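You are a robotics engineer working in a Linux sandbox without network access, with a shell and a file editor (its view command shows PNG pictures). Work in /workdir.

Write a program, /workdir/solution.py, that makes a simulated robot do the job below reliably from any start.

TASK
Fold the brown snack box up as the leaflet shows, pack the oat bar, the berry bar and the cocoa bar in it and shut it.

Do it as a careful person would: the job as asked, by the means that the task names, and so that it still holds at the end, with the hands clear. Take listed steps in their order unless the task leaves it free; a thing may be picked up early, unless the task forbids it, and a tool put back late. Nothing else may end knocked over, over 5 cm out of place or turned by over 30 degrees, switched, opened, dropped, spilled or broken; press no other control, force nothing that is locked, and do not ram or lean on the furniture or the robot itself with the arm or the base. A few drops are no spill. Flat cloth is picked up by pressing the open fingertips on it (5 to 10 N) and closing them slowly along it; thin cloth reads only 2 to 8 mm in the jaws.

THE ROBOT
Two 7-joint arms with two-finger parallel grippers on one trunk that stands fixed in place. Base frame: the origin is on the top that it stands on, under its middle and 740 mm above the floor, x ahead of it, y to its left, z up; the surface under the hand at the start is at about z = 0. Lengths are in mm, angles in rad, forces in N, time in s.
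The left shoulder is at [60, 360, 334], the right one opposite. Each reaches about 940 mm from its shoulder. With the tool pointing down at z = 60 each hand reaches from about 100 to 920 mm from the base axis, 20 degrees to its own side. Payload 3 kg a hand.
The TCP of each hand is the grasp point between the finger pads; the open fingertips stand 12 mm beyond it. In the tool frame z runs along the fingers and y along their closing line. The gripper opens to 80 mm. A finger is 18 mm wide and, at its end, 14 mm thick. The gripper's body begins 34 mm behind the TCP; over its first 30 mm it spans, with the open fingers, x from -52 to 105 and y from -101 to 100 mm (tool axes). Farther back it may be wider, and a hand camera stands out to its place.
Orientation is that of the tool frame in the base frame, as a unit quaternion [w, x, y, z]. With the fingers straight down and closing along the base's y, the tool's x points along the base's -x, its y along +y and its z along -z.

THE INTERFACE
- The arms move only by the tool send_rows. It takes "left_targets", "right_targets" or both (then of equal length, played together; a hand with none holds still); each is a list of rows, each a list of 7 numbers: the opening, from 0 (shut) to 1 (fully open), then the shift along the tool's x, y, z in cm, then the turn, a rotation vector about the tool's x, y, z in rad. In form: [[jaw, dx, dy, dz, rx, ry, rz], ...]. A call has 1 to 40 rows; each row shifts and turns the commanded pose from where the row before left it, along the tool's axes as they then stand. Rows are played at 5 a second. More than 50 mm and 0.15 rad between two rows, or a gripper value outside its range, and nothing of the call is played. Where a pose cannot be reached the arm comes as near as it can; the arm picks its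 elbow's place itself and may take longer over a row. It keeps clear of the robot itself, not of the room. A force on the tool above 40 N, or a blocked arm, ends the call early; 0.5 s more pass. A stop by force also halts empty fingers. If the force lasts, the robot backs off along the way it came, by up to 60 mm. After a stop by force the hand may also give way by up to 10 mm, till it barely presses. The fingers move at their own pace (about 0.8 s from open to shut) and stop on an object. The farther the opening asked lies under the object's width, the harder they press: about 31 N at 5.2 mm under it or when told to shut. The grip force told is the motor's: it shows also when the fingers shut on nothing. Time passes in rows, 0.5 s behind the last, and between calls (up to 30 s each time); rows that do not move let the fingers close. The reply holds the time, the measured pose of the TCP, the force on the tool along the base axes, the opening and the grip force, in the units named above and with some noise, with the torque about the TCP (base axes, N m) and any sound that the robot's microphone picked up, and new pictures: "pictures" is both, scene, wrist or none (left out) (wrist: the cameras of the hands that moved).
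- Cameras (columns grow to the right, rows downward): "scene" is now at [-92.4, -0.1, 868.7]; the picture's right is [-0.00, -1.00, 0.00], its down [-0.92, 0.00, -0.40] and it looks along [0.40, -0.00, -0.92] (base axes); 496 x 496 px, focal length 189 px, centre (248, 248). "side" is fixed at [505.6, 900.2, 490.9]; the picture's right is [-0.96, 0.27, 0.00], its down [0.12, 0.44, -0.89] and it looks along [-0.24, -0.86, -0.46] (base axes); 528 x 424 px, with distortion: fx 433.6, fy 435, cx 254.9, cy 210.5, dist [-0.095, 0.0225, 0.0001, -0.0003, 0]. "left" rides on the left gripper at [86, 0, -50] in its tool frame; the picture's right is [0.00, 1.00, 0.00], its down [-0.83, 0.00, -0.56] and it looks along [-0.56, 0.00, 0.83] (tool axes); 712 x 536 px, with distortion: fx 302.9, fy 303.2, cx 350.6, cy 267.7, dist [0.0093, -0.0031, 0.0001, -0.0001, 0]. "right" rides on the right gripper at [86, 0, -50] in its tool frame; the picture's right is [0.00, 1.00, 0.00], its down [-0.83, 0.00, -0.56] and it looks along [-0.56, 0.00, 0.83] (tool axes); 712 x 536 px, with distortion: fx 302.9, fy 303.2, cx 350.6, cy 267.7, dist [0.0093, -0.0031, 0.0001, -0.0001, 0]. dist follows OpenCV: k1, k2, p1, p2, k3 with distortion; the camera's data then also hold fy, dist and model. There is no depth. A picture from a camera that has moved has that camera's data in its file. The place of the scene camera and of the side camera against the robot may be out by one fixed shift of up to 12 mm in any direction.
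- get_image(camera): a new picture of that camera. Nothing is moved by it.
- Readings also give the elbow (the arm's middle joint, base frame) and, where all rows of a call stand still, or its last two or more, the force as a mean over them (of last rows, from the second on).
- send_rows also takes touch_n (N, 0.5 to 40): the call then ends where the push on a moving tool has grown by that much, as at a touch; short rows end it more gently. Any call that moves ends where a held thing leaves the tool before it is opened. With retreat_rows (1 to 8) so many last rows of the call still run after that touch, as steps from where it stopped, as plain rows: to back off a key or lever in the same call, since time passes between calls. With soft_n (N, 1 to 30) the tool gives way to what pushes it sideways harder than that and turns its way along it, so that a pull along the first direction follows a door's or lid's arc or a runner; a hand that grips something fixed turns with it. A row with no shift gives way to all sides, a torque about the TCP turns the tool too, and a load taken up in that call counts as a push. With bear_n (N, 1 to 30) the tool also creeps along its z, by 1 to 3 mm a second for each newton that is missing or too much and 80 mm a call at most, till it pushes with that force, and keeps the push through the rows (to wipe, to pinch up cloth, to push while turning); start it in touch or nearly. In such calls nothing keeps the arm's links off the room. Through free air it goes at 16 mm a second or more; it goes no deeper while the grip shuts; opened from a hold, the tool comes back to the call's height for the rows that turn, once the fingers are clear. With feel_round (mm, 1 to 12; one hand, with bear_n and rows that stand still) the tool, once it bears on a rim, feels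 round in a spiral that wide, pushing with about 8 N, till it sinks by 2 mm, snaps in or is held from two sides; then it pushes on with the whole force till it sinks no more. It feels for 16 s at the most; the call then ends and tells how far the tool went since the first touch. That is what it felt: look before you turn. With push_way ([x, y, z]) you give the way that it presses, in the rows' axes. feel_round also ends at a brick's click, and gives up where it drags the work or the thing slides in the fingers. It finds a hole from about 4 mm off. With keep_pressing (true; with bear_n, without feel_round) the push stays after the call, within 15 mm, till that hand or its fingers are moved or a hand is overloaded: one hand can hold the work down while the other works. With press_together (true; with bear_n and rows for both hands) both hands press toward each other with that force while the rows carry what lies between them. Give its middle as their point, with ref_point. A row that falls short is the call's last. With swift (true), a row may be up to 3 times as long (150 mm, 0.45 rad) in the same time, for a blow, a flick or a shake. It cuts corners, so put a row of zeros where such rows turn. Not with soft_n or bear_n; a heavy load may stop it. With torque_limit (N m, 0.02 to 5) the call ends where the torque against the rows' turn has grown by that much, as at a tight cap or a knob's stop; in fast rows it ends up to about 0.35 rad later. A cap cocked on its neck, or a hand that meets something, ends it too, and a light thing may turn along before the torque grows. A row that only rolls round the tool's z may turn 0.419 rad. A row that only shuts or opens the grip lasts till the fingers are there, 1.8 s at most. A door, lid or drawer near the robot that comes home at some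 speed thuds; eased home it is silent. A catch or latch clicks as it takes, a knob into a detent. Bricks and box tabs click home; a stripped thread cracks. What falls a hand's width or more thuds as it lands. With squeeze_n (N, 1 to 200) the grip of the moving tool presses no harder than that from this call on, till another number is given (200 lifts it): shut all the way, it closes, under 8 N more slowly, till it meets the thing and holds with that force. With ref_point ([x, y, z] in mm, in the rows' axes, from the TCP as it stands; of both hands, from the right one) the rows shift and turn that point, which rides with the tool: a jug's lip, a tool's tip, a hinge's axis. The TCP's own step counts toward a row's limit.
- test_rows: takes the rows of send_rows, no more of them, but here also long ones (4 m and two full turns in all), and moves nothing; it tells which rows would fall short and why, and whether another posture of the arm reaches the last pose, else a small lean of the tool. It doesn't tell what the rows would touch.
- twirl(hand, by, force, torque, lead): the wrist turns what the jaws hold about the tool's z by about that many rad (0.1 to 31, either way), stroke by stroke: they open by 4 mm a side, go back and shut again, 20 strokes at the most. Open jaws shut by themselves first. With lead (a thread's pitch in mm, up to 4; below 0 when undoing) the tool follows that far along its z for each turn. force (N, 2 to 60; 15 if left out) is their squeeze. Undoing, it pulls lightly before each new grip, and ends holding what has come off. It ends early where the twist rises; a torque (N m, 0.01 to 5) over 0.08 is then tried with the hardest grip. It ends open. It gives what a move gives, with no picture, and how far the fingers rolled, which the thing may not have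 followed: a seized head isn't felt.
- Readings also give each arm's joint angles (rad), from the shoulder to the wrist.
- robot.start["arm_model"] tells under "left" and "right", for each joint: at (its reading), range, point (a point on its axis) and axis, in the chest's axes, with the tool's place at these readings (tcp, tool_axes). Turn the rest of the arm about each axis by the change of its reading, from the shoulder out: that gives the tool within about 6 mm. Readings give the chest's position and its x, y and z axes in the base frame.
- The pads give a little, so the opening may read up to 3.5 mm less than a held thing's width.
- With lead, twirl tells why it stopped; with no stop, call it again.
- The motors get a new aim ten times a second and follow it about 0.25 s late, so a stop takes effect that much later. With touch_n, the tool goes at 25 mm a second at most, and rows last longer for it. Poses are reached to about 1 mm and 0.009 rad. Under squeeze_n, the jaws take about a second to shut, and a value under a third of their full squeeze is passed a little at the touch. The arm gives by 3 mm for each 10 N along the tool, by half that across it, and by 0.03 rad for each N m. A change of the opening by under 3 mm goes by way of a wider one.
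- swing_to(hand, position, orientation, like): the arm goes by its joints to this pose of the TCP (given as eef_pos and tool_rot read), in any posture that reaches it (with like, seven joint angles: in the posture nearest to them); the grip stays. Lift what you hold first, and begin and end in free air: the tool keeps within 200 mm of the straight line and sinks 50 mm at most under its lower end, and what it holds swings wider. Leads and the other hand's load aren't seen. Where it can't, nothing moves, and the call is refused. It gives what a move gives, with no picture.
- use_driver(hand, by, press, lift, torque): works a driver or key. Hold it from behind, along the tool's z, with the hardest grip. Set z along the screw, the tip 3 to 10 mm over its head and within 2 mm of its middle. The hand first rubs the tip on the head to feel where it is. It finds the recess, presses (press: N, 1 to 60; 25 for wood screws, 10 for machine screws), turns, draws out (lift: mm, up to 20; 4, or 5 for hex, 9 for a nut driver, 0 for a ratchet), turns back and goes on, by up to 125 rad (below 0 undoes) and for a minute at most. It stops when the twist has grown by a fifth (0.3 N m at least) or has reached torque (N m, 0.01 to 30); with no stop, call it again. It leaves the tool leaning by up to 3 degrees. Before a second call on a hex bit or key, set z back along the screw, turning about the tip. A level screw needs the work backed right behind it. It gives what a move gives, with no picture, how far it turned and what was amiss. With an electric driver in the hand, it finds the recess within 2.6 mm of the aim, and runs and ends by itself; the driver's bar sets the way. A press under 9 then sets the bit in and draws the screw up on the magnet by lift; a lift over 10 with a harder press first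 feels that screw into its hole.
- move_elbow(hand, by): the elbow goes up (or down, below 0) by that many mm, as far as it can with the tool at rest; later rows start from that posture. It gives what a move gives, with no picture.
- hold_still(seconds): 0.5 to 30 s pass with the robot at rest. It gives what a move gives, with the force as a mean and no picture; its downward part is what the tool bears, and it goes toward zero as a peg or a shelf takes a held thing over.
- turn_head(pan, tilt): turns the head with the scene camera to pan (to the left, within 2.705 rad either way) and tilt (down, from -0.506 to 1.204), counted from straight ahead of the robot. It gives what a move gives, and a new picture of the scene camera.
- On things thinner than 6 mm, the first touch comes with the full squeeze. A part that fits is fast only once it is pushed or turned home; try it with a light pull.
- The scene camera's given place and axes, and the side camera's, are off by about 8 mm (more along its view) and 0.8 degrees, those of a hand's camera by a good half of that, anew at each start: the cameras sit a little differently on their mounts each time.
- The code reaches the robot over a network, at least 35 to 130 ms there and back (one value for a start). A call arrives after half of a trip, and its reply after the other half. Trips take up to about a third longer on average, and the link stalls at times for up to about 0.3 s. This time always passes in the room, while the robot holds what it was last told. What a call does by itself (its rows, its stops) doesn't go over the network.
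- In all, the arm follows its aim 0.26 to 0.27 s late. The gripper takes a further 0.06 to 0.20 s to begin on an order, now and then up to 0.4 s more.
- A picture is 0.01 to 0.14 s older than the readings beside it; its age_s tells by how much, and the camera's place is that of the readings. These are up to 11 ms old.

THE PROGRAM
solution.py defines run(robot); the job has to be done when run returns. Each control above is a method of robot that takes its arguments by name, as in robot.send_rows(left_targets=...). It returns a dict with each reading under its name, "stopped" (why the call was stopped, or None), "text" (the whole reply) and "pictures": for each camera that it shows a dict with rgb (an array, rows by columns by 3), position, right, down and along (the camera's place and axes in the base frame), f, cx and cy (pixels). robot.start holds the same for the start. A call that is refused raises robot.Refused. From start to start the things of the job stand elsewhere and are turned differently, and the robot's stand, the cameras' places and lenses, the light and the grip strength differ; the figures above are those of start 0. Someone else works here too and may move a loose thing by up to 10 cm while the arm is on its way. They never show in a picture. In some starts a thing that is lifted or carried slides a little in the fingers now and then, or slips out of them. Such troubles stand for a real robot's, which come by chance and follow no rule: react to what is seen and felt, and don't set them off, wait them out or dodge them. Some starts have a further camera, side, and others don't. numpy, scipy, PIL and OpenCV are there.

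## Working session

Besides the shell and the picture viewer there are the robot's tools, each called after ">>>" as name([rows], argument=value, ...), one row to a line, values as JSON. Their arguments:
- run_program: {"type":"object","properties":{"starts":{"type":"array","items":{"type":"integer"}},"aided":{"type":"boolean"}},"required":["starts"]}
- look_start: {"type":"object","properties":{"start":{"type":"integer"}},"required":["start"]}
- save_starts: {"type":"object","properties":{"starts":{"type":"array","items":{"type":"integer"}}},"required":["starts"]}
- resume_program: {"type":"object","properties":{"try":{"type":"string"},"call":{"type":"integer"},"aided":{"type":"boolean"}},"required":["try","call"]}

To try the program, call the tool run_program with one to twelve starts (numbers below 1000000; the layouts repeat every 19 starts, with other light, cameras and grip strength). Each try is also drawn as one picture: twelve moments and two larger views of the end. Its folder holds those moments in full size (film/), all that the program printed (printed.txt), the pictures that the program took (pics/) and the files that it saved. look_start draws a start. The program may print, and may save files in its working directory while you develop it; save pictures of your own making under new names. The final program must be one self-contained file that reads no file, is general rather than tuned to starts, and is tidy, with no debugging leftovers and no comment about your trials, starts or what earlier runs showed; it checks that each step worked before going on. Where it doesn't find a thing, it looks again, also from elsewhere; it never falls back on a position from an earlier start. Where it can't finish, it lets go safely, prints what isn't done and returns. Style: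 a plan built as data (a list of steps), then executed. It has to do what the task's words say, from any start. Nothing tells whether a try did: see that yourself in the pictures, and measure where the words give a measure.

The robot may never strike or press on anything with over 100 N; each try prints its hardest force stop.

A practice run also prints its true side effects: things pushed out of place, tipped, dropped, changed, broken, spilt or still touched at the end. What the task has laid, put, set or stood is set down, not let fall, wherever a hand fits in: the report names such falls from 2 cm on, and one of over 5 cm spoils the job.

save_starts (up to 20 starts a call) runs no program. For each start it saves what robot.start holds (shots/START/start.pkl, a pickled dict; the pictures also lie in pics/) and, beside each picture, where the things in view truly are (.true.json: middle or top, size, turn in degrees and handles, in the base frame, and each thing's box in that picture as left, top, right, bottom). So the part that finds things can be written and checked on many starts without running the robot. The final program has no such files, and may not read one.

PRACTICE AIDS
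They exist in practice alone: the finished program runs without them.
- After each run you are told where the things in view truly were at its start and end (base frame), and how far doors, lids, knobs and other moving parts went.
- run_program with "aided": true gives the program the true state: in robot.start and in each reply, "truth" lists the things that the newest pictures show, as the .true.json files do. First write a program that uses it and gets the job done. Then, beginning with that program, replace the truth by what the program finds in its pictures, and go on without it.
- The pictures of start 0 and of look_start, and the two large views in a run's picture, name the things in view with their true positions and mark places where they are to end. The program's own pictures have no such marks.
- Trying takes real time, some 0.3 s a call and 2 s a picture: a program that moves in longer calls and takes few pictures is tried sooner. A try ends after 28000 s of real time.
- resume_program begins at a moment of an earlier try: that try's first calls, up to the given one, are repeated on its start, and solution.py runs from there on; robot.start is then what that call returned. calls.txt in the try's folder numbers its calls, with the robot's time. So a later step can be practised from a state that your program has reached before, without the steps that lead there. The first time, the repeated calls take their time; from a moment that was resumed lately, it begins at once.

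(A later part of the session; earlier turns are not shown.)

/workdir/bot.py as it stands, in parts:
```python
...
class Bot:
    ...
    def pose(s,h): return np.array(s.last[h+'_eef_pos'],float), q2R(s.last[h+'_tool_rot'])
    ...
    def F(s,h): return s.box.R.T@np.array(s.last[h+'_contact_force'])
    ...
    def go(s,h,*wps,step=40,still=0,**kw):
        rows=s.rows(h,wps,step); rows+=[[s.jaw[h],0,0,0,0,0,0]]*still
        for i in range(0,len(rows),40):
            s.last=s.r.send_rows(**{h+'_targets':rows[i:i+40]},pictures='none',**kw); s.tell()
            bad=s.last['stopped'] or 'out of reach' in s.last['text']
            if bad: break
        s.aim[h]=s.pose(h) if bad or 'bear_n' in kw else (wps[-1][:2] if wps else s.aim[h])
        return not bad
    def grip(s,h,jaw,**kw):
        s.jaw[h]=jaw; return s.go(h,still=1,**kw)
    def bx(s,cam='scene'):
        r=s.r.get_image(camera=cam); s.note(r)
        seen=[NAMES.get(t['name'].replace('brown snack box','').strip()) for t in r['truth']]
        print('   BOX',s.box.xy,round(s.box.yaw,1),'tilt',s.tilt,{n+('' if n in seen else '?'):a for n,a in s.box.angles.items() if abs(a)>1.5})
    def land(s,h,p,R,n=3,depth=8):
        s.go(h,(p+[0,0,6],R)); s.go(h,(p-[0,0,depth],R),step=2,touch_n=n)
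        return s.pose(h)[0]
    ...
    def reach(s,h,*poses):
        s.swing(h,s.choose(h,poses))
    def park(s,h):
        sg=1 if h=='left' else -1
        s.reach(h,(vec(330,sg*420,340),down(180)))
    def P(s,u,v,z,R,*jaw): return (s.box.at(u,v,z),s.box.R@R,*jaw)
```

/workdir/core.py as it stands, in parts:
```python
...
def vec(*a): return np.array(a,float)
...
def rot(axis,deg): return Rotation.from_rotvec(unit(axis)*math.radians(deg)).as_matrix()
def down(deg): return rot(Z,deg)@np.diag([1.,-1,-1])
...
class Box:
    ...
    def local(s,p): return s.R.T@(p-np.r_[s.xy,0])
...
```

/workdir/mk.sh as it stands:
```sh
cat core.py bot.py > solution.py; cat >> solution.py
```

View /workdir/start0/pics/000_scene.png

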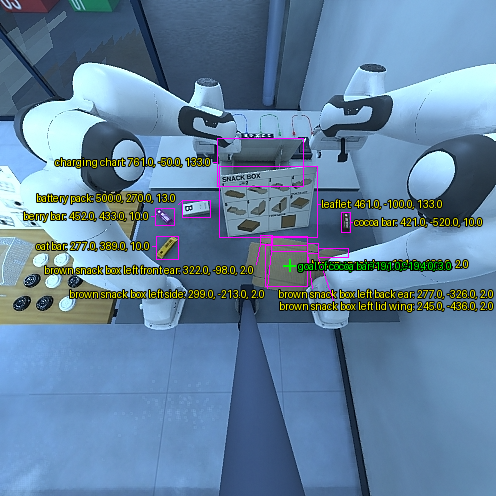

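View /workdir/pics/lay.png

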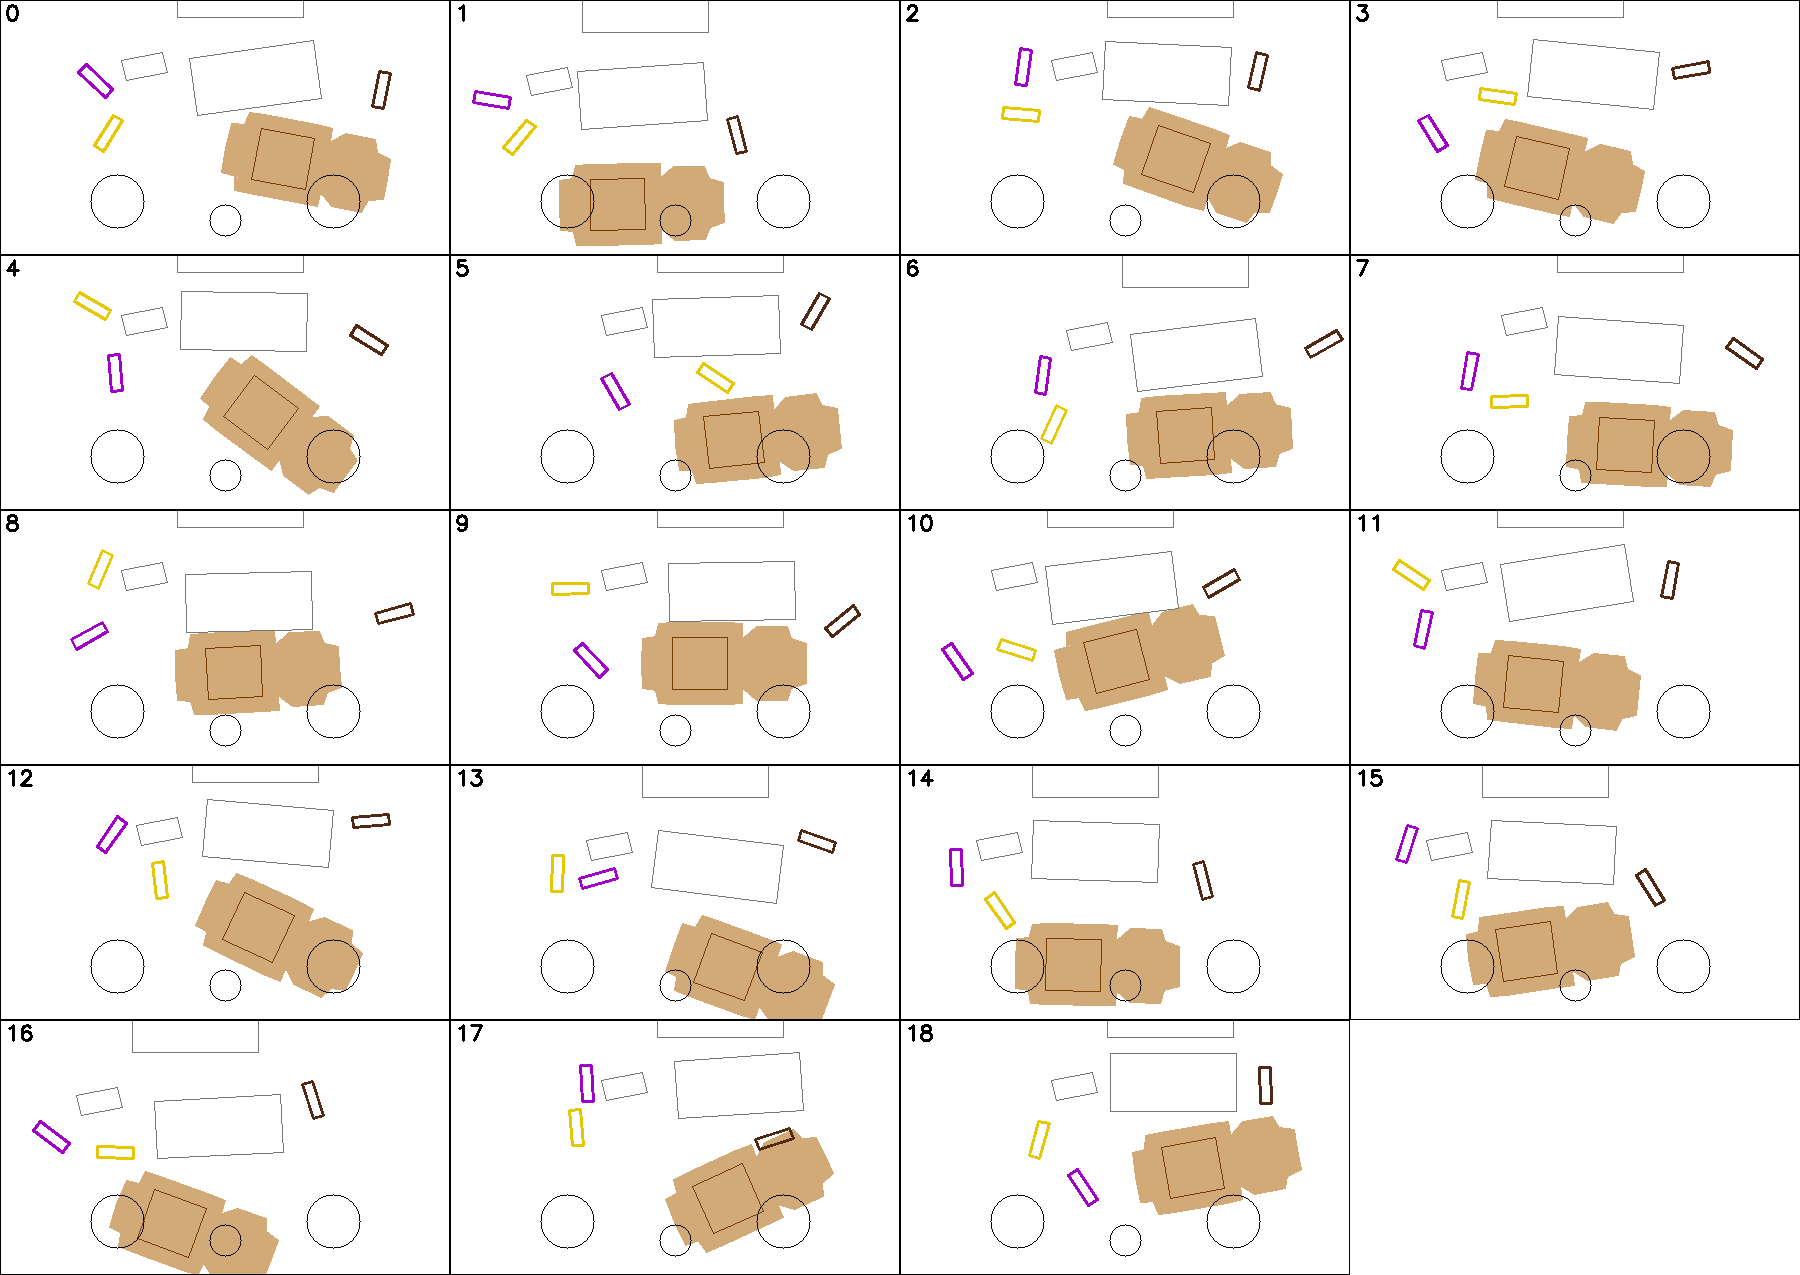

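```bash
cd /workdir && ls pics runs && tail -n 45 solution.py && cat dev.py lay.py mont.py && cat runs/026*/printed.txt | head -50
```

```text
pics:
lay.png
m.png
m2.png
o7.png
o8.png
o9.png

runs:
002_start10
003_start18
004_start4
005_start4
006_start4
007_start4
008_start4
009_start4
010_start4
011_start4
012_start4
013_start4
014_start4
015_start4
016_start4
017_start4
018_start4
019_start4
020_start4
021_start4
022_start4
023_start4
024_start4
025_start10
025_start14
025_start7
026_start11
            n=int(np.abs(b-a).max()/0.04)+2; ts=np.linspace(0,1,n); ts=ts[np.argsort(np.abs(ts-0.5))]
            return all(all(v>=need[k] for k,v in room(a+(b-a)*t).items()) for t in np.r_[ts[::5],ts])
        if free(start,goal): return [goal]
        def raised(q):
            out=[q]
            for d in (0.2,0.4,0.6,0.9):
                for dq in (vec(0,-d,0,0,0,d,0),vec(0,-d*0.7,0,-d*0.5,0,d*1.2,0)):
                    if margin(q+dq)>0.05 and free(q,q+dq): out.append(q+dq)
            return out
        A,B=raised(start),raised(goal)
        for a,b in sorted(((a,b) for a in A for b in B),key=lambda w:np.abs(w[0]-start).sum()+np.abs(w[1]-goal).sum()):
            if free(a,b): return [w for w in (a,b) if w is not start and w is not goal]+[goal]
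        trees=[[(a,[a]) for a in A],[(b,[b]) for b in B]]
        for k in range(600):
            me,you=trees[k%2],trees[1-k%2]; n,path=me[s.rng.integers(len(me))]; w=n+s.rng.normal(0,0.3,7)
            if not free(n,w): continue
            me.append((w,path+[w])); m,p2=min(you,key=lambda t:np.abs(t[0]-w).sum())
            if free(w,m):
                p=(path+[w]+p2[::-1]) if k%2==0 else (p2+[w]+path[::-1])
                return [w for w in p if w is not start and w is not goal]+[goal]
        raise RuntimeError('no route')
    def swing(s,h,goal):
        r=s.route(h,goal)
        for q in r:
            p,R=fk(h,q); s.last=s.r.swing_to(hand=h,position=[float(x) for x in p],orientation=R2q(R),like=[float(x) for x in q]); s.tell()
            if np.abs(s.q(h)-q).max()>0.06: print('   swing off',(s.q(h)-q).round(2).tolist())
        s.aim[h]=s.pose(h)
    def reach(s,h,*poses):
        s.swing(h,s.choose(h,poses))
    def park(s,h):
        sg=1 if h=='left' else -1
        s.reach(h,(vec(330,sg*420,340),down(180)))
    def P(s,u,v,z,R,*jaw): return (s.box.at(u,v,z),s.box.R@R,*jaw)
def run(robot):
    b=Bot(robot); b.bx()
    b.park('left'); b.park('right')
    h='right'; R=rot(X,28)@down(-90)
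    tip=R@vec(-8.7,0,12.2); print(tip)
    P=lambda u,v,z: b.P(*(vec(u,v,z)-tip),R)
    b.reach(h,P(0,78,45),P(0,78,3))
    b.bx(h)
    b.go(h,P(0,78,20)); b.land(h,*P(0,78,3)); b.st()
    for k in range(7):
        b.go(h,(b.aim[h][0]+b.box.R@[0,1.5,0],b.aim[h][1]),bear_n=3,still=2,push_way=list(b.aim[h][1].T@-Z)); print(b.box.local(b.pose(h)[0])+tip,b.F(h))
    b.bx(h)
import numpy as np, json, cv2, pickle, glob, os
from PIL import Image
def loadpic(path):
    c=json.load(open(path+'.json')); c={k:(np.array(v) if isinstance(v,list) else v) for k,v in c.items()}
    c['rgb']=np.array(Image.open(path+'.png').convert('RGB')); return c
def project(c,P):
    P=np.asarray(P,float); d=P-c['position']
    z=d@c['along']; x=(d@c['right'])/z; y=(d@c['down'])/z
    if 'dist' in c:
        k1,k2,p1,p2,k3=c['dist']; r2=x*x+y*y; k=1+k1*r2+k2*r2*r2+k3*r2**3
        x,y=x*k+2*p1*x*y+p2*(r2+2*x*x), y*k+p1*(r2+2*y*y)+2*p2*x*y
    return np.stack([c['f']*x+c['cx'],c.get('fy',c['f'])*y+c['cy']],-1),z
def ortho(c,o,yaw,xr,yr,z,res):
    xs=np.arange(xr[0],xr[1],res); ys=np.arange(yr[0],yr[1],res)
    X,Y=np.meshgrid(xs,ys,indexing='ij')
    cs,sn=np.cos(yaw),np.sin(yaw)
    P=np.stack([o[0]+cs*X-sn*Y,o[1]+sn*X+cs*Y,np.full_like(X,z)],-1)
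    uv,d=project(c,P); uv[d<1]=-10
    return cv2.remap(c['rgb'],uv[...,0].astype('f4'),uv[...,1].astype('f4'),cv2.INTER_CUBIC)
import json,glob,numpy as np,cv2
def layout(s):
    T={}
    for f in glob.glob(f'shots/{s}/pics/*.true.json'):
        for t in json.load(open(f))['things']:
            if 'yaw' in t and 'centre' in t and not (t['name']=='battery pack' and t['centre'][0]>800): T[t['name']]=t
    return T
half=[(0,195),(84,192),(88.5,146),(88.5,91),(90.5,149),(133,140),(135,88),(135,-88),(133,-143),(88,-143),(84,-140),(123,-187),(123,-291),(82,-306),(67,-353),(0,-353)]
OUT=np.array(half+[(-u,v) for u,v in half[::-1]],float)
def draw(s,sc=0.3):
    T=layout(s); W,H=int(1500*sc),int(850*sc); im=np.full((H,W,3),255,'u1')
    px=lambda P: np.c_[(750-P[:,1])*sc,(720-P[:,0])*sc].round().astype('i4')
    def tf(P,c,a): a=np.radians(a); return P@np.array([[np.cos(a),np.sin(a)],[-np.sin(a),np.cos(a)]])+np.array(c[:2])
    for n,t in T.items():
        if n=='brown snack box':
            cv2.fillPoly(im,[px(tf(OUT,t['centre'],t['yaw']-180))],(120,170,210)); col=(0,60,120)
        else: col={'oat bar':(0,200,230),'berry bar':(200,0,160),'cocoa bar':(20,40,80)}.get(n,(120,120,120))
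        a,b=t['size'][0]/2,t['size'][1]/2
        cv2.polylines(im,[px(tf(np.array([[a,b],[-a,b],[-a,-b],[a,-b]]),t['centre'],t['yaw']))],True,col,2 if 'bar' in n else 1)
    for c,r in (((-15,0),55),((50,360),90),((50,-360),90)): cv2.circle(im,tuple(int(x) for x in px(np.array([c],float))[0]),int(r*sc),(0,0,0),1)
    cv2.putText(im,str(s),(5,20),0,0.7,(0,0,0),2); cv2.rectangle(im,(0,0),(W-1,H-1),(0,0,0))
    return im
if __name__=='__main__':
    ims=[draw(s) for s in range(19)]; ims.append(ims[0]*0+255)
    cv2.imwrite('pics/lay.png',np.vstack([np.hstack(ims[i:i+4]) for i in range(0,20,4)]))
    for s in range(19):
        T=layout(s); f=lambda n:(T[n]['centre'][:2],T[n]['yaw']) if n in T else None
        print(s,f('brown snack box'),f('leaflet'),f('battery pack'),f('charging chart'))
import sys
from PIL import Image, ImageDraw
import glob
def mont(files,out='pics/m.png',cols=3,rot=True,scale=1.0):
    ims=[]
    for f in files:
        im=Image.open(f).convert('RGB')
        if rot and ('left' in f or 'right' in f): im=im.rotate(180)
        if scale!=1: im=im.resize((int(im.width*scale),int(im.height*scale)),Image.LANCZOS)
        ImageDraw.Draw(im).text((3,3),f.split('/')[-1],fill=(255,255,0)); ims.append(im)
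    w=max(i.width for i in ims); h=max(i.height for i in ims)
    W=Image.new('RGB',(w*min(cols,len(ims)),h*((len(ims)+cols-1)//cols)))
    for i,m in enumerate(ims): W.paste(m,((i%cols)*w,(i//cols)*h))
    W.save(out)
if __name__=='__main__':
    a=sys.argv[1:]; kw={}
    while a[0].startswith('-'):
        k=a.pop(0)
        if k=='-c': kw['cols']=int(a.pop(0))
        if k=='-s': kw['scale']=float(a.pop(0))
        if k=='-o': kw['out']=a.pop(0)
        if k=='-n': kw['rot']=False
    mont(a,**kw)
   BOX [141. 140.] -6.0 tilt 0 {}
   posture left [-0.22, -0.92, 0.0, 2.82, 0.0, 1.25, -0.22] {'mast': 186, 'self': 127, 'other': 318, 'easel': 237, 'table': 276, 'box': 377, 'joint': 44}
   posture right [-0.22, -0.92, -0.0, 2.82, -0.0, 1.25, -0.22] {'mast': 186, 'self': 121, 'other': 412, 'easel': 322, 'table': 276, 'box': 413, 'joint': 44}
[-0.  13.4 -6.7]
   posture right [1.25, 0.59, 0.23, 2.36, 0.33, -0.3, -0.4] {'mast': 18, 'self': 254, 'other': 70, 'easel': 118, 'table': 4, 'box': 1, 'joint': 41}
   BOX [141.  140.3] -6.3 tilt 0 {}
 | l [157.8 298.1 340. ] F [0.4 0.  0. ] w 79.7 | r [ 0.1 64.3 17.9] F [-0.3 -1.5  2. ] w 80.0
[ 0.7 78.8 11.2] [-0.9 -1.2  3.3]
[ 0.4 80.8 11.2] [ 0.2 -1.   3.5]
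[ 0.7 81.9 11.4] [-1.4 -1.6  3.4]
[ 0.5 83.3 11. ] [ 0.3 -1.   3.3]
[ 0.6 85.6 11.2] [-0.1 -1.1  2.8]
[ 0.2 86.2 11.4] [-0.5 -0.7  3.4]
[ 0.2 88.  11.5] [-0.4 -0.8  1. ]
   BOX [142.  146.7] -6.3 tilt 0 {}
```

```bash
cd /workdir && ls runs/021_start4 && for i in 006 007 008 009 010 011 012 013 014 015 016 017 018 019 020 021 022 023 024; do echo "== $i"; grep -v '^   >' runs/${i}_start4/printed.txt | cut -c1-130 | sed -n '2,3p;$p'; done
```

```text
calls.txt
film
film.png
pics
printed.txt
solution.py
== 006
left at [209.9 -49.3  15.3] err [-0.1  0.7  2. ] [0. 0. 0.] F [-1.3, -0.6, 4.6] w 79.8 q [ 0.84  0.45  0.27  2.52 -0.58  0.21  1.6
left at [210.7 -20.3  15.2] err [ 0.7 -0.3  1.9] [0. 0. 0.] F [-1.0, 0.1, 8.8] w 79.7 q [ 0.84  0.41  0.23  2.6  -0.61  0.16  1.66
   BOX [210.0, -22.0, 2.0] -31.0 0 []
== 007
STOP stopped in row 2 (left hand): the force on the tool passed its limit at 40 N (the readings are from after the stop); the comm
left at [187.7  12.4  17.2] err [-1.09 -0.02  0.2 ] [0.  0.1 0. ] F [-0.6, 4.0, 7.9] w 0.0 q [ 1.99  0.53 -0.77  2.8  -0.62 -0.31 
   BOX [210.0, -48.0, 2.0] -32.0 0 []
== 008
left at [189.   11.4  16.7] err [ 0.  -0.1  6.2] [-0.  -0.2  0.1] F [0.3, 5.9, 19.3] w 0.0 q [ 2.02  0.57 -0.84  2.76 -0.83 -0.33 
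right at [ 325.6 -146.3   12.3] err [-1.01 -1.85  0.7 ] [0.1 0.1 0.1] F [-0.3, -0.3, -0.3] w 80.1 q [ 0.74  0.34  0.02  2.82  0.35
   BOX [210.0, -49.0, 2.0] -32.0 0 []
== 009
      local [151.48 -20.31  14.2 ] F [ 0.6  -0.21  0.3 ] FL [-0.75  2.71 19.2 ]
      local [150.58 -20.76  13.2 ] F [-0.58 -0.01 -0.6 ] FL [-0.43  3.15 19.1 ]
   BOX [209.0, -49.0, 2.0] -32.0 0 []
== 010
       local [150.37 -19.48  12.5 ] F [0.1  0.41 1.7 ] FL [-1.69  1.19  3.9 ] 80.0
[0, 0, 0]       local [150.4  -19.34  12.4 ] F [-1.34  0.82  4.9 ] FL [-0.75  0.83  1.6 ] 80.0
   BOX [204.0, -47.0, 2.0] -32.0 0 []
== 011
left at [188.8  11.2  16.8] err [0. 0. 0.] [-0.1  0.   0.2] F [1.2, 3.6, 24.4] w 0.1 q [ 2.02  0.58 -0.84  2.76 -0.83 -0.34  1.58]
       local [147.78 -19.68  12.5 ] F [ 0.58  0.01 -0.1 ] FL [-0.68  4.29 25.4 ] 80.1
   BOX [203.0, -45.0, 2.0] -32.0 0 []
== 012
 tcp [100.28  -1.02  15.6 ] outer pad [140.28  -0.91   4.38] inner tip [51.38 -1.15  3.18] F [-0.03  0.81  1.2 ] T [-0.02  0.03  0
 tcp [100.21  -1.29  14.4 ] outer pad [140.01  -1.25   2.47] inner tip [51.1  -1.33  2.86] F [-2.77  1.22 14.8 ] T [-0.04  0.66 -0
   BOX [209.0, -49.0, 2.0] -32.0 0 []
== 013
[0 0 0] [0.  1.2 1. ] [0.0, 0.001, 1.0, 0.001] [0.604, 0.253, 0.394, 2.674, -0.394, 0.255, 1.37]
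[0 0 0] [0.  1.3 1. ] [0.0, 0.001, 1.0, 0.001] [0.604, 0.253, 0.394, 2.674, -0.394, 0.255, 1.37]
[0 0 0] [-0.7 -0.3 -0.6] [0.0, 0.001, 1.0, 0.001] [0.618, 0.26, 0.382, 2.669, -0.401, 0.251, 1.377]
== 014
left at [247.3   9.1  16.7] err [ 0.2 -1.4 -0.6] [ 0.1 -0.2  0. ] F [-2.6, 6.1, 21.4] w 0.0 q [ 0.42  0.47  0.64  2.69  0.6  -0.07
right at [ 270.8 -142.    42.3] err [-1.85 -1.79  2.3 ] [-0.1  0.   0.2] F [0.9, 0.4, 0.5] w 80.1 q [ 0.63  0.16  0.24  2.96  0.38
   BOX [206.0, -47.0, 2.0] -34.0 0 []
== 015
left at [181.5 -19.3  17. ] err [ 0.2 -0.3 -0.4] [0. 0. 0.] F [-3.5, 3.9, 24.8] w 80.1 q [ 1.99  0.59 -0.82  2.6  -1.24 -0.26  2. 
 local [115.28 -21.83  15.5 ] F [-0.47  1.12  1.8 ] FL [-4.02  2.09 24.6 ]
   BOX [210.0, -49.0, 2.0] -32.0 0 []
== 016
[0, 0, -1] local [150.11  -7.08  12.7 ] F [ 0.33 -0.15  0.7 ] FL [-5.2   1.37 22.9 ]
[-10, 0, 0] local [142.42  -7.36  12.7 ] F [8.11 2.66 3.6 ] FL [-4.31  2.04 23.9 ]
   BOX [196.0, -41.0, 2.0] -32.0 0 [(' left side', 12.3)]
== 017
[0, 0, -1] local [150.    -7.27  12.4 ] F [-0.58 -0.59  3.2 ] FL [-4.18  1.06 23.9 ]
[-8, 0, 0] local [142.5   -7.31  12.6 ] F [1.91 0.71 1.3 ] FL [-4.51  2.74 24.8 ]
   BOX [210.0, -49.0, 2.0] -32.0 0 []
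== 018
[0, 0, -1] local [149.38  -6.47  12.6 ] F [ 0.22 -0.92  1.8 ] FL [0.34 0.21 2.7 ]
[-13, 0, 0] local [136.15  -7.12  12.7 ] F [1.92 0.13 4.2 ] FL [-0.22 -0.6   2.6 ]
   BOX [203.0, -46.0, 2.0] -32.0 0 []
== 019
-1 0 1 stops 0 of 16 [18.3 19.1 19.5 19.4] [ 0.  1. -0.  0.  0. -0.  0. -0. -0.  0. -1. -0.]
2 0 1 stops 0 of 16 [19.7 19.  18.9 18. ] [ 1. -0.  0. -0. -1. -0. -0.  1.  0.  1. -0. -0.]
0 0 0 stops 0 of 16 [19.5 18.3 17.2 16.7] [-0. -0. -0.  0.  0. -0.  0. -0. -0.  1.  1. -0.]
== 020
-1 0 1 stops 6 of 16 [12.5 12.3 12.5 12.5] [ 2.  6.  4.  1.  4.  5. 14.  7. -0.  0.  4.  1.]
2 0 1 stops 7 of 16 [12.7 12.5 12.7 12.8] [ 3.  3.  1.  1.  5. -1.  5.  5.  1.  0.  7. -0.]
0 0 0 stops 4 of 16 [12.5 12.4 12.3 12.4] [13.  7.  1.  5.  4.  0.  5.  3.  2. -1.  0.  8.]
== 021
[0, 0, -1] local [149.75  -7.06  13.4 ] F [-0.65 -0.28  3.  ] FL [-3.51  1.12 25.1 ]
[-12, 0, 0] local [141.81  -7.15  13.4 ] F [13.13 -0.71  1.7 ] FL [-5.15  2.82 24.6 ]
   BOX [184.0, -34.0, 2.0] -32.0 0 [(' left side', 19.1)]
== 022
clock: 37.0
left_eef_pos: [229.9, 40.0, 118.6]
270 0 270 gap [ -0.3 207.4  -2.9] None False [0.1, 0.7, 0.0]
== 023
   BOX [188.0, -35.0, 2.0] -31.0 0 []
open N 10 z 15.6 hand [-29.2  28.5  -0.2] card [-22.  13.   0.] turn 0 1.0 F [0.5, 4.0, 10.9] [3.5, -1.3, 10.3] [0.06, -0.02, -0.0
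open turn N 10 z 15.3 hand [ 0.8 -1.1  0.3] card [0. 0. 0.] turn 15 1.0 F [-0.6, 3.1, 12.5] [0.9, 0.0, 11.2] [0.12, -0.01, -0.32]
== 024
   BOX [192.0, -28.0, 2.0] -30.0 0 []
closed tx4 slow N 6 z 16.2 hand [-21.9  29.3   0.1] card [-18.  20.   0.] turn 0 2.0 F [1.1, 0.8, 5.1] [1.5, -1.3, 7.2] [-0.08, -0
   BOX [184.0, -16.0, 2.0] -29.0 0 []
```

```bash
cd /workdir && python3 lay.py && cat runs/026_start11/calls.txt | cut -c1-150 | head -20
```

```text
0 ([191.0, -192.0], 169.0) ([461.0, -100.0], -82.0) ([500.0, 270.0], -168.0) ([761.0, -50.0], 90.0)
1 ([40.0, 192.0], -179.0) ([402.0, 109.0], -86.0) ([450.0, 420.0], -168.0) ([711.0, 100.0], 90.0)
2 ([191.0, -168.0], 161.0) ([477.0, -139.0], -93.0) ([500.0, 170.0], -168.0) ([761.0, -150.0], 90.0)
3 ([163.0, 128.0], 167.0) ([473.0, -60.0], -96.0) ([500.0, 370.0], -168.0) ([761.0, 50.0], 90.0)
4 ([196.0, -119.0], 143.0) ([500.0, -63.0], -91.0) ([500.0, 270.0], -168.0) ([761.0, -50.0], 90.0)
5 ([106.0, -195.0], -174.0) ([484.0, -136.0], -88.0) ([500.0, 170.0], -168.0) ([761.0, -150.0], 90.0)
6 ([120.0, -201.0], -176.0) ([388.0, -236.0], -83.0) ([450.0, 120.0], -168.0) ([711.0, -200.0], 90.0)
7 ([89.0, -167.0], 177.0) ([405.0, -145.0], -94.0) ([500.0, 170.0], -168.0) ([761.0, -150.0], 90.0)
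8 ([180.0, -29.0], -177.0) ([415.0, -79.0], -89.0) ([500.0, 270.0], -168.0) ([761.0, -50.0], 90.0)
9 ([210.0, -82.0], -180.0) ([450.0, -187.0], -89.0) ([500.0, 170.0], -168.0) ([761.0, -150.0], 90.0)
10 ([217.0, 30.0], -166.0) ([462.0, 45.0], -83.0) ([500.0, 370.0], -168.0) ([761.0, 50.0], 90.0)
11 ([141.0, 140.0], 174.0) ([478.0, 29.0], -81.0) ([500.0, 370.0], -168.0) ([761.0, 50.0], 90.0)
12 ([181.0, -109.0], 155.0) ([493.0, -141.0], -95.0) ([500.0, 220.0], -168.0) ([761.0, -100.0], 90.0)
13 ([48.0, -175.0], 160.0) ([383.0, -141.0], -97.0) ([450.0, 220.0], -168.0) ([711.0, -100.0], 90.0)
14 ([56.0, 173.0], 179.0) ([434.0, 100.0], -92.0) ([450.0, 420.0], -168.0) ([711.0, 100.0], 90.0)
15 ([100.0, 163.0], -172.0) ([430.0, 77.0], -93.0) ([450.0, 420.0], -168.0) ([711.0, 100.0], 90.0)
16 ([43.0, 179.0], 160.0) ([366.0, 21.0], -87.0) ([450.0, 420.0], -168.0) ([711.0, 100.0], 90.0)
17 ([126.0, -176.0], -156.0) ([503.0, -212.0], -86.0) ([500.0, 170.0], -168.0) ([761.0, -150.0], 90.0)
18 ([229.0, -226.0], -170.0) ([514.0, -160.0], -90.0) ([500.0, 170.0], -168.0) ([761.0, -150.0], 90.0)
1 0.1 s get_image
2 2.0 s swing_to
3 5.2 s swing_to
4 8.7 s swing_to
5 8.7 s get_image
6 9.5 s send_rows
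7 10.3 s send_rows
8 11.3 s send_rows
9 12.5 s send_rows
10 13.7 s send_rows
11 14.9 s send_rows
12 16.1 s send_rows
13 17.3 s send_rows
14 18.5 s send_rows
15 19.7 s send_rows
16 19.8 s get_image
```

```bash
cd /workdir && for i in 010 011 012; do echo "== $i"; sed -n '/^def run/,$p' runs/${i}_start4/solution.py | cut -c1-220; cut -c1-170 runs/${i}_start4/printed.txt | tail -n 14; done
```

```text
== 010
def run(robot):
    b=Bot(robot)
    c,a=b.bx('right'); B=Rz(a)
    W=lambda *p: c+B@np.array(p,float)
    RR=B@down(0)
    def st(tag=''):
        print(tag,'      local',B.T@(b.pose('right')[0]-c),'F',B.T@b.last['right_contact_force'],'FL',B.T@b.last['left_contact_force'],b.last['right_width'])
    def rel(d,R,**kw):
        b.go('right',(b.cmd['right'][0]+B@np.array(d,float),R),say=False,**kw); st(d)
    b.land('right',W(149,-20,12.3),RR); st()
    rel([0,0,0],RR,still=5,bear_n=3)
    for i in range(8):
        rel([-1.5,0,0],RR,step=.5,still=3,bear_n=3)
        if (B.T@b.last['right_contact_force'])[0]>8: break
    for i in range(8):
        rel([-0.3,0,1.5],RR,step=.5,still=3)
        b.bx('right')
[-0.3, 0, 1.5]       local [136.89 -19.41  14.4 ] F [ 0.79 -0.33  0.6 ] FL [-0.34 -0.21  1.7 ] 80.1
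   BOX [205.0, -47.0, 2.0] -32.0 0 []
[-0.3, 0, 1.5]       local [135.7  -19.21  16.5 ] F [-0.49 -0.54  0.  ] FL [-0.46 -0.4   1.4 ] 80.1
   BOX [204.0, -46.0, 2.0] -32.0 0 []
[-0.3, 0, 1.5]       local [136.28 -20.14  18.5 ] F [0.92 0.22 0.8 ] FL [-1.03 -0.05  1.1 ] 80.1
   BOX [204.0, -46.0, 2.0] -32.0 0 []
[-0.3, 0, 1.5]       local [136.37 -20.09  19.4 ] F [0.67 0.06 0.5 ] FL [-0.94  0.    1.8 ] 80.1
   BOX [204.0, -46.0, 2.0] -32.0 0 []
[-0.3, 0, 1.5]       local [135.91 -20.49  21.9 ] F [-0.23 -0.38  0.2 ] FL [-0.02  0.22  0.9 ] 80.1
   BOX [204.0, -46.0, 2.0] -32.0 0 []
[-0.3, 0, 1.5]       local [135.53 -20.26  23.2 ] F [-0.33 -0.79  0.8 ] FL [-0.53 -0.1   1.4 ] 80.1
   BOX [204.0, -46.0, 2.0] -32.0 0 []
[-0.3, 0, 1.5]       local [135.28 -19.47  24.1 ] F [-0.39  0.82  0.4 ] FL [-0.13  0.39  1.2 ] 80.1
   BOX [204.0, -47.0, 2.0] -32.0 0 []
== 011
def run(robot):
    b=Bot(robot)
    c,a=b.bx('right'); B=Rz(a)
    W=lambda *p: c+B@np.array(p,float)
    RR=B@down(0)
    b.keep('left',25)
    def st(tag=''):
        print(tag,'      local',B.T@(b.pose('right')[0]-c),'F',B.T@b.last['right_contact_force'],'FL',B.T@b.last['left_contact_force'],b.last['right_width'])
    def rel(d,R,**kw):
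        b.go('right',(b.cmd['right'][0]+B@np.array(d,float),R),say=False,**kw); st(d)
    b.land('right',W(147,-20,12.3),RR); st()
    rel([0,0,0],RR,still=5,bear_n=3)
    for i in range(8):
        rel([-1.5,0,0],RR,step=.5,still=3,bear_n=3)
        if (B.T@b.last['right_contact_force'])[0]>8: break
    for i in range(8):
        rel([-0.3,0,1.5],RR,step=.5,still=3)
        b.bx('right')
[-0.3, 0, 1.5]       local [134.73 -18.99  15.1 ] F [ 0.64 -0.07 -0.4 ] FL [-0.53 -0.1   0.7 ] 79.8
   BOX [203.0, -45.0, 2.0] -32.0 0 []
[-0.3, 0, 1.5]       local [133.32 -18.81  16.2 ] F [-0.38 -0.71 -0.4 ] FL [-0.19  0.12  0.7 ] 79.8
   BOX [203.0, -45.0, 2.0] -32.0 0 []
[-0.3, 0, 1.5]       local [134.19 -19.44  18.7 ] F [ 0.4  -0.46  0.1 ] FL [-0.52  0.27  0.9 ] 79.8
   BOX [203.0, -45.0, 2.0] -32.0 0 []
[-0.3, 0, 1.5]       local [134.33 -19.47  19.6 ] F [-0.38  0.23  0.3 ] FL [-1.04  0.53  0.6 ] 79.8
   BOX [203.0, -45.0, 2.0] -32.0 0 []
[-0.3, 0, 1.5]       local [134.42 -19.42  22.8 ] F [-0.5 -0.9  0.1] FL [ 0.1  -0.53  0.8 ] 79.8
   BOX [203.0, -45.0, 2.0] -32.0 0 []
[-0.3, 0, 1.5]       local [133.35 -19.97  23.7 ] F [ 0.22  0.02 -0.1 ] FL [ 0.26 -0.42  0.8 ] 79.8
   BOX [203.0, -45.0, 2.0] -32.0 0 []
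[-0.3, 0, 1.5]       local [133.94 -18.66  25.  ] F [-0.06 -0.28  0.3 ] FL [-0.07  0.31 -0.1 ] 79.8
   BOX [203.0, -45.0, 2.0] -32.0 0 []
== 012
def run(robot):
    b=Bot(robot); h='left'
    c,a=b.bx(h); B=Rz(a)
    W=lambda *p: c+B@np.array(p,float)
    def st(tag=''):
        p,R=b.pose(h); p=B.T@(p-c); R=B.T@R; w=b.last[h+'_width']
        s=np.sign(R[0,1])
        print(tag,'tcp',p,'outer pad',p+R@[0,s*w/2,11.4],'inner tip',p+R@[0,-s*(w/2+9),12.2],'F',B.T@b.last[h+'_contact_force'],'T',B.T@b.last[h+'_wrist_torque'],w,b.last[h+'_finger_force'])
    R0=B@down(90)
    def Rt(t): return B@rot([0,1,0],t)@down(90)
    b.go(h,(W(99,0,60),Rt(0)),say=False)
    b.land(h,W(99,0,15.2),Rt(0)); st()
    b.go(h,b.cmd[h],still=10,bear_n=15,say=False); st()
    b.jaw[h]=0
    b.go(h,b.cmd[h],still=10,squeeze_n=8,say=False); st(); b.bx(h)
    for i in range(8):
        p,R=b.cmd[h]; piv=p+R@[0,0,12]+B@[-45,0,0]; Q=B@rot([0,1,0],-2)@B.T
        b.go(h,(piv+Q@(p-piv),Q@R),still=3,say=False); st(); b.bx(h)
 tcp [99.87 -1.5  16.1 ] outer pad [125.89  -1.52   5.21] inner tip [65.32 -1.52  3.22] F [0.04 0.5  0.2 ] T [ 0.02 -0.03  0.01] 51.6 0.1
   BOX [209.0, -49.0, 2.0] -31.0 0 []
 tcp [100.15  -1.57  17.8 ] outer pad [115.99  -1.56   7.32] inner tip [76.71 -1.6   4.19] F [ 0.13  0.55 -0.1 ] T [-0.02 -0.02 -0.01] 30.4 0.1
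   BOX [209.0, -49.0, 2.0] -32.0 0 []
 tcp [99.67 -0.8  19.7 ] outer pad [103.3   -0.8    8.58] inner tip [89.23 -0.83  6.49] F [-0.22 -0.02  0.2 ] T [ 0.03 -0.01 -0.02] 5.2 0.1
   BOX [209.0, -49.0, 2.0] -32.0 0 []
 tcp [99.46 -1.41 21.2 ] outer pad [100.87  -1.35   9.89] inner tip [92.04 -1.37  7.98] F [-0.47  0.18  0.3 ] T [-0.03  0.01  0.01] 0.0 18.0
   BOX [209.0, -49.0, 2.0] -32.0 0 []
 tcp [98.94 -2.09 22.8 ] outer pad [100.81  -2.09  11.55] inner tip [92.06 -2.08  9.29] F [ 0.22  0.02 -0.1 ] T [-0.01  0.01  0.  ] 0.0 17.7
   BOX [209.0, -49.0, 2.0] -32.0 0 []
 tcp [97.81 -1.03 23.5 ] outer pad [100.01  -1.03  12.32] inner tip [91.33 -1.04  9.79] F [ 0.42  0.26 -0.1 ] T [ 0.02 -0.01  0.02] 0.0 18.2
   BOX [209.0, -49.0, 2.0] -32.0 0 []
 tcp [98.05 -1.23 25.8 ] outer pad [100.68  -1.21  14.71] inner tip [92.1  -1.22 11.85] F [0.7 0.2 0.5] T [ 0.03 -0.01 -0.01] 0.0 17.9
   BOX [209.0, -49.0, 2.0] -32.0 0 []
```

```bash
cd /workdir && sh mk.sh <<'E'
def tips(b,h,tag=''):
    p,R=b.pose(h); p=b.box.local(p); R=b.box.R.T@R; w=b.last[h+'_width']; s=np.sign(R[0,1])
    print(tag,'B',p+R@[0,s*w/2,11.4],'A',p+R@[0,-s*(w/2+4),12.2],'lean',round(math.degrees(math.asin(R[0,2])),1),'F',b.F(h),'T',(b.box.R.T@b.last[h+'_wrist_torque']).round(2).tolist(),'w',w,b.last[h+'_finger_force'])
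def run(robot):
    b=Bot(robot); b.bx()
    b.park('left'); b.park('right')
    h='right'
    Rt=lambda a: rot(Y,-a)@rot(X,3)@down(-90)
    u0=135.3+4-40
    b.reach(h,b.P(u0,0,60,Rt(-1)),b.P(u0,0,15,Rt(-1)))
    b.bx(h)
    p=b.land(h,*b.P(u0,0,15,Rt(-1))); tips(b,h)
    z=b.box.local(p)[2]-6
    b.go(h,b.P(u0,0,z,Rt(-1)),step=2,still=2); tips(b,h)
    b.grip(h,0,squeeze_n=10); tips(b,h); b.bx(h)
    w=b.last[h+'_width']
    piv=vec(u0-w/2-9,0,z-12.2); c=vec(u0,0,z)
    way=[b.P(*(piv+rot(Y,-(a+1))@(c-piv)),Rt(a)) for a in range(2,30,3)]
    b.go(h,*way); tips(b,h); b.bx(h)
    b.go(h,still=5); tips(b,h); b.bx(h)
E
```

```text
(no output)
```

>>> run_program(starts=[11], aided=true)

```text
start 11: the program ran to its end; ended at 23 s after 14 calls; force stops 0; side effects: none; picture: runs/027_start11/film.png
truly, at the start (base frame, mm): brown snack box middle [141.0, 140.0, 2.0], turned 174.0 degrees; oat bar middle [505.0, 546.0, 10.0], turned 57.0 degrees; brown snack box inside top [141.0, 139.0, 3.0], turned 174.0 degrees; berry bar middle [324.0, 508.0, 10.0], turned -12.0 degrees; cocoa bar middle [488.0, -316.0, 10.0], turned -10.0 degrees; charging chart middle [761.0, 50.0, 133.0], turned 90.0 degrees; battery pack middle [500.0, 370.0, 13.0], turned -168.0 degrees; leaflet middle [478.0, 29.0, 133.0], turned -81.0 degrees; brown snack box left front ear middle [263.0, 245.0, 2.0], turned to -0.0 degrees (shut 90.0, open 0.0); brown snack box inner wall middle [159.0, 308.0, 2.0], turned to 0.0 degrees (shut 90.0, open 0.0); brown snack box wall top middle [157.0, 282.0, 2.0], turned to -0.0 degrees (shut 90.0, open 0.0)
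truly, at the end (base frame, mm): brown snack box middle [159.0, 139.0, 2.0], turned 172.0 degrees; oat bar middle [505.0, 546.0, 10.0], turned 57.0 degrees; brown snack box inside top [159.0, 137.0, 3.0], turned 172.0 degrees; berry bar middle [324.0, 508.0, 10.0], turned -12.0 degrees; cocoa bar middle [488.0, -316.0, 10.0], turned -10.0 degrees; brown snack box left side middle [268.0, 124.0, 2.0], turned to 1.0 degrees (shut 90.0, open 0.0); brown snack box left back ear middle [252.0, 10.0, 2.0], turned to 0.1 degrees (shut 90.0, open 0.0); brown snack box left front ear middle [284.0, 240.0, 2.0], turned to 0.0 degrees (shut 90.0, open 0.0); brown snack box front wall middle [174.0, 253.0, 2.0], turned to 0.0 degrees (shut 90.0, open 0.0); brown snack box back wall middle [143.0, 25.0, 2.0], turned to -0.0 degrees (shut 90.0, open 0.0); brown snack box wall top middle [178.0, 280.0, 2.0], turned to 0.0 degrees (shut 90.0, open 0.0); brown snack box right side middle [50.0, 154.0, 2.0], turned to 0.1 degrees (shut 90.0, open 0.0); brown snack box inner wall middle [182.0, 306.0, 2.0], turned to 0.0 degrees (shut 90.0, open 0.0); brown snack box right back ear middle [34.0, 40.0, 2.0], turned to 0.1 degrees (shut 90.0, open 0.0); brown snack box right front ear middle [66.0, 270.0, 2.0], turned to -0.0 degrees (shut 90.0, open 0.0); brown snack box left lid wing middle [227.0, -101.0, 2.0], turned to 0.0 degrees (shut 90.0, open 0.0)
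truly, parts that move: brown snack box left front ear turns from 90 (shut) to 0 (open) degrees: -0 at the start, -0 to -0 on the way, 0 at the end; brown snack box inner wall turns from 90 (shut) to 0 (open) degrees: 0 at the start, 0 to 0 on the way, 0 at the end; brown snack box wall top turns from 90 (shut) to 0 (open) degrees: -0 at the start, -0 to -0 on the way, 0 at the end; brown snack box front wall turns from 90 (shut) to 0 (open) degrees: -0 at the start, -0 to -0 on the way, 0 at the end; brown snack box left side turns from 90 (shut) to 0 (open) degrees: 0 at the start, 0 to 1 on the way, 1 at the end; brown snack box left back ear turns from 90 (shut) to 0 (open) degrees: 0 at the start, 0 to 0.1 on the way, 0.1 at the end; brown snack box back wall turns from 90 (shut) to 0 (open) degrees: -0 at the start, -0 to -0 on the way, -0 at the end; brown snack box right side turns from 90 (shut) to 0 (open) degrees: 0 at the start, 0 to 0.1 on the way, 0.1 at the end
   BOX [141. 140.] -6.0 tilt 0 {}
   posture left [-0.22, -0.92, 0.0, 2.82, 0.0, 1.25, -0.22] {'mast': 186, 'self': 127, 'other': 318, 'easel': 237, 'table': 276, 'box': 377, 'joint': 44}
   posture right [-0.22, -0.92, -0.0, 2.82, -0.0, 1.25, -0.22] {'mast': 186, 'self': 121, 'other': 413, 'easel': 322, 'table': 276, 'box': 413, 'joint': 44}
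   posture right [1.18, 0.42, 0.04, 2.34, 0.04, 0.34, -0.29] {'mast': 98, 'self': 253, 'other': 130, 'easel': 54, 'table': 46, 'box': 43, 'joint': 140}
   BOX [141.  140.2] -6.3 tilt 0 {}
 B [139.1   1.7   2.9] A [55.1  1.4  3.6] lean -1.0 F [-0.5 -0.7  0.7] T [-0.03, -0.0, 0.01] w 80.0 0.1
 B [139.4   1.1   2. ] A [55.4  0.8  3.3] lean -1.5 F [ 0.9 -1.  14.7] T [-0.15, 0.37, 0.25] w 80.0 0.0
 B [135.1   1.5   1.6] A [58.2  1.6  3.1] lean -1.7 F [-1.5 -1.3 12.8] T [-0.19, 0.35, -0.05] w 72.9 6.0
   BOX [143.  140.7] -6.3 tilt 0 {}
 B [110.   -1.2  29.8] A [71.7 -0.9  7.9] lean 28.7 F [-0.3 -0.1  3.7] T [0.0, 0.05, -0.02] w 40.1 0.0
   BOX [157.3 138.9] -7.8 tilt 0 {}
 B [84.2  1.7 22.1] A [69.5  1.5 13.1] lean 28.8 F [0.5 0.4 0.1] T [0.01, -0.02, -0.03] w 13.2 0.1
   BOX [158.8 138.9] -7.9 tilt 0 {}
```

```bash
cd /workdir && cat runs/027_start11/calls.txt | cut -c1-100; cat > tips.py <<'E'
def tips(b,h,tag=''):
    p,R=b.pose(h); p=b.box.local(p); R=b.box.R.T@R; w=b.last[h+'_width']; s=np.sign(R[0,1])
    print(tag,'B',p+R@[0,s*w/2,11.4],'A',p+R@[0,-s*(w/2+4),12.2],'lean',round(math.degrees(math.asin(R[0,2])),1),'F',b.F(h),'T',(b.box.R.T@b.last[h+'_wrist_torque']).round(2).tolist(),'w',w,b.last[h+'_finger_force'])
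E
cat tips.py - <<'E' | sh mk.sh
def run(robot):
    b=Bot(robot); h='right'; b.bx(h)
    Rt=lambda a: rot(Y,-a)@rot(X,3)@down(-90)
    u0=135.3+4-40
    p=b.land(h,*b.P(u0,0,15,Rt(-2))); tips(b,h)
    z=b.box.local(p)[2]-7
    b.go(h,b.P(u0,0,z,Rt(-2)),step=2,still=2); tips(b,h)
    b.grip(h,0,squeeze_n=12); tips(b,h)
    for k in range(3): b.go(h,still=3); tips(b,h)
    w=b.last[h+'_width']
    b.bx(h); u0=b.box.local(b.aim[h][0])[0]
    piv=vec(u0-w/2-9,0,z-12.2); c=vec(u0,0,z)
    for a in (0,2,4,7,10,15,20,25):
        b.go(h,b.P(*(piv+rot(Y,-(a+2))@(c-piv)),Rt(a))); tips(b,h)
    b.bx(h)
E
```

```text
1 0.1 s get_image
2 2.0 s swing_to
3 5.2 s swing_to
4 8.4 s swing_to
5 8.5 s get_image
6 9.3 s send_rows
7 11.0 s send_rows
8 12.8 s send_rows
9 18.4 s send_rows
10 18.4 s get_image
11 21.4 s send_rows
12 21.4 s get_image
13 23.1 s send_rows
14 23.1 s get_image
```

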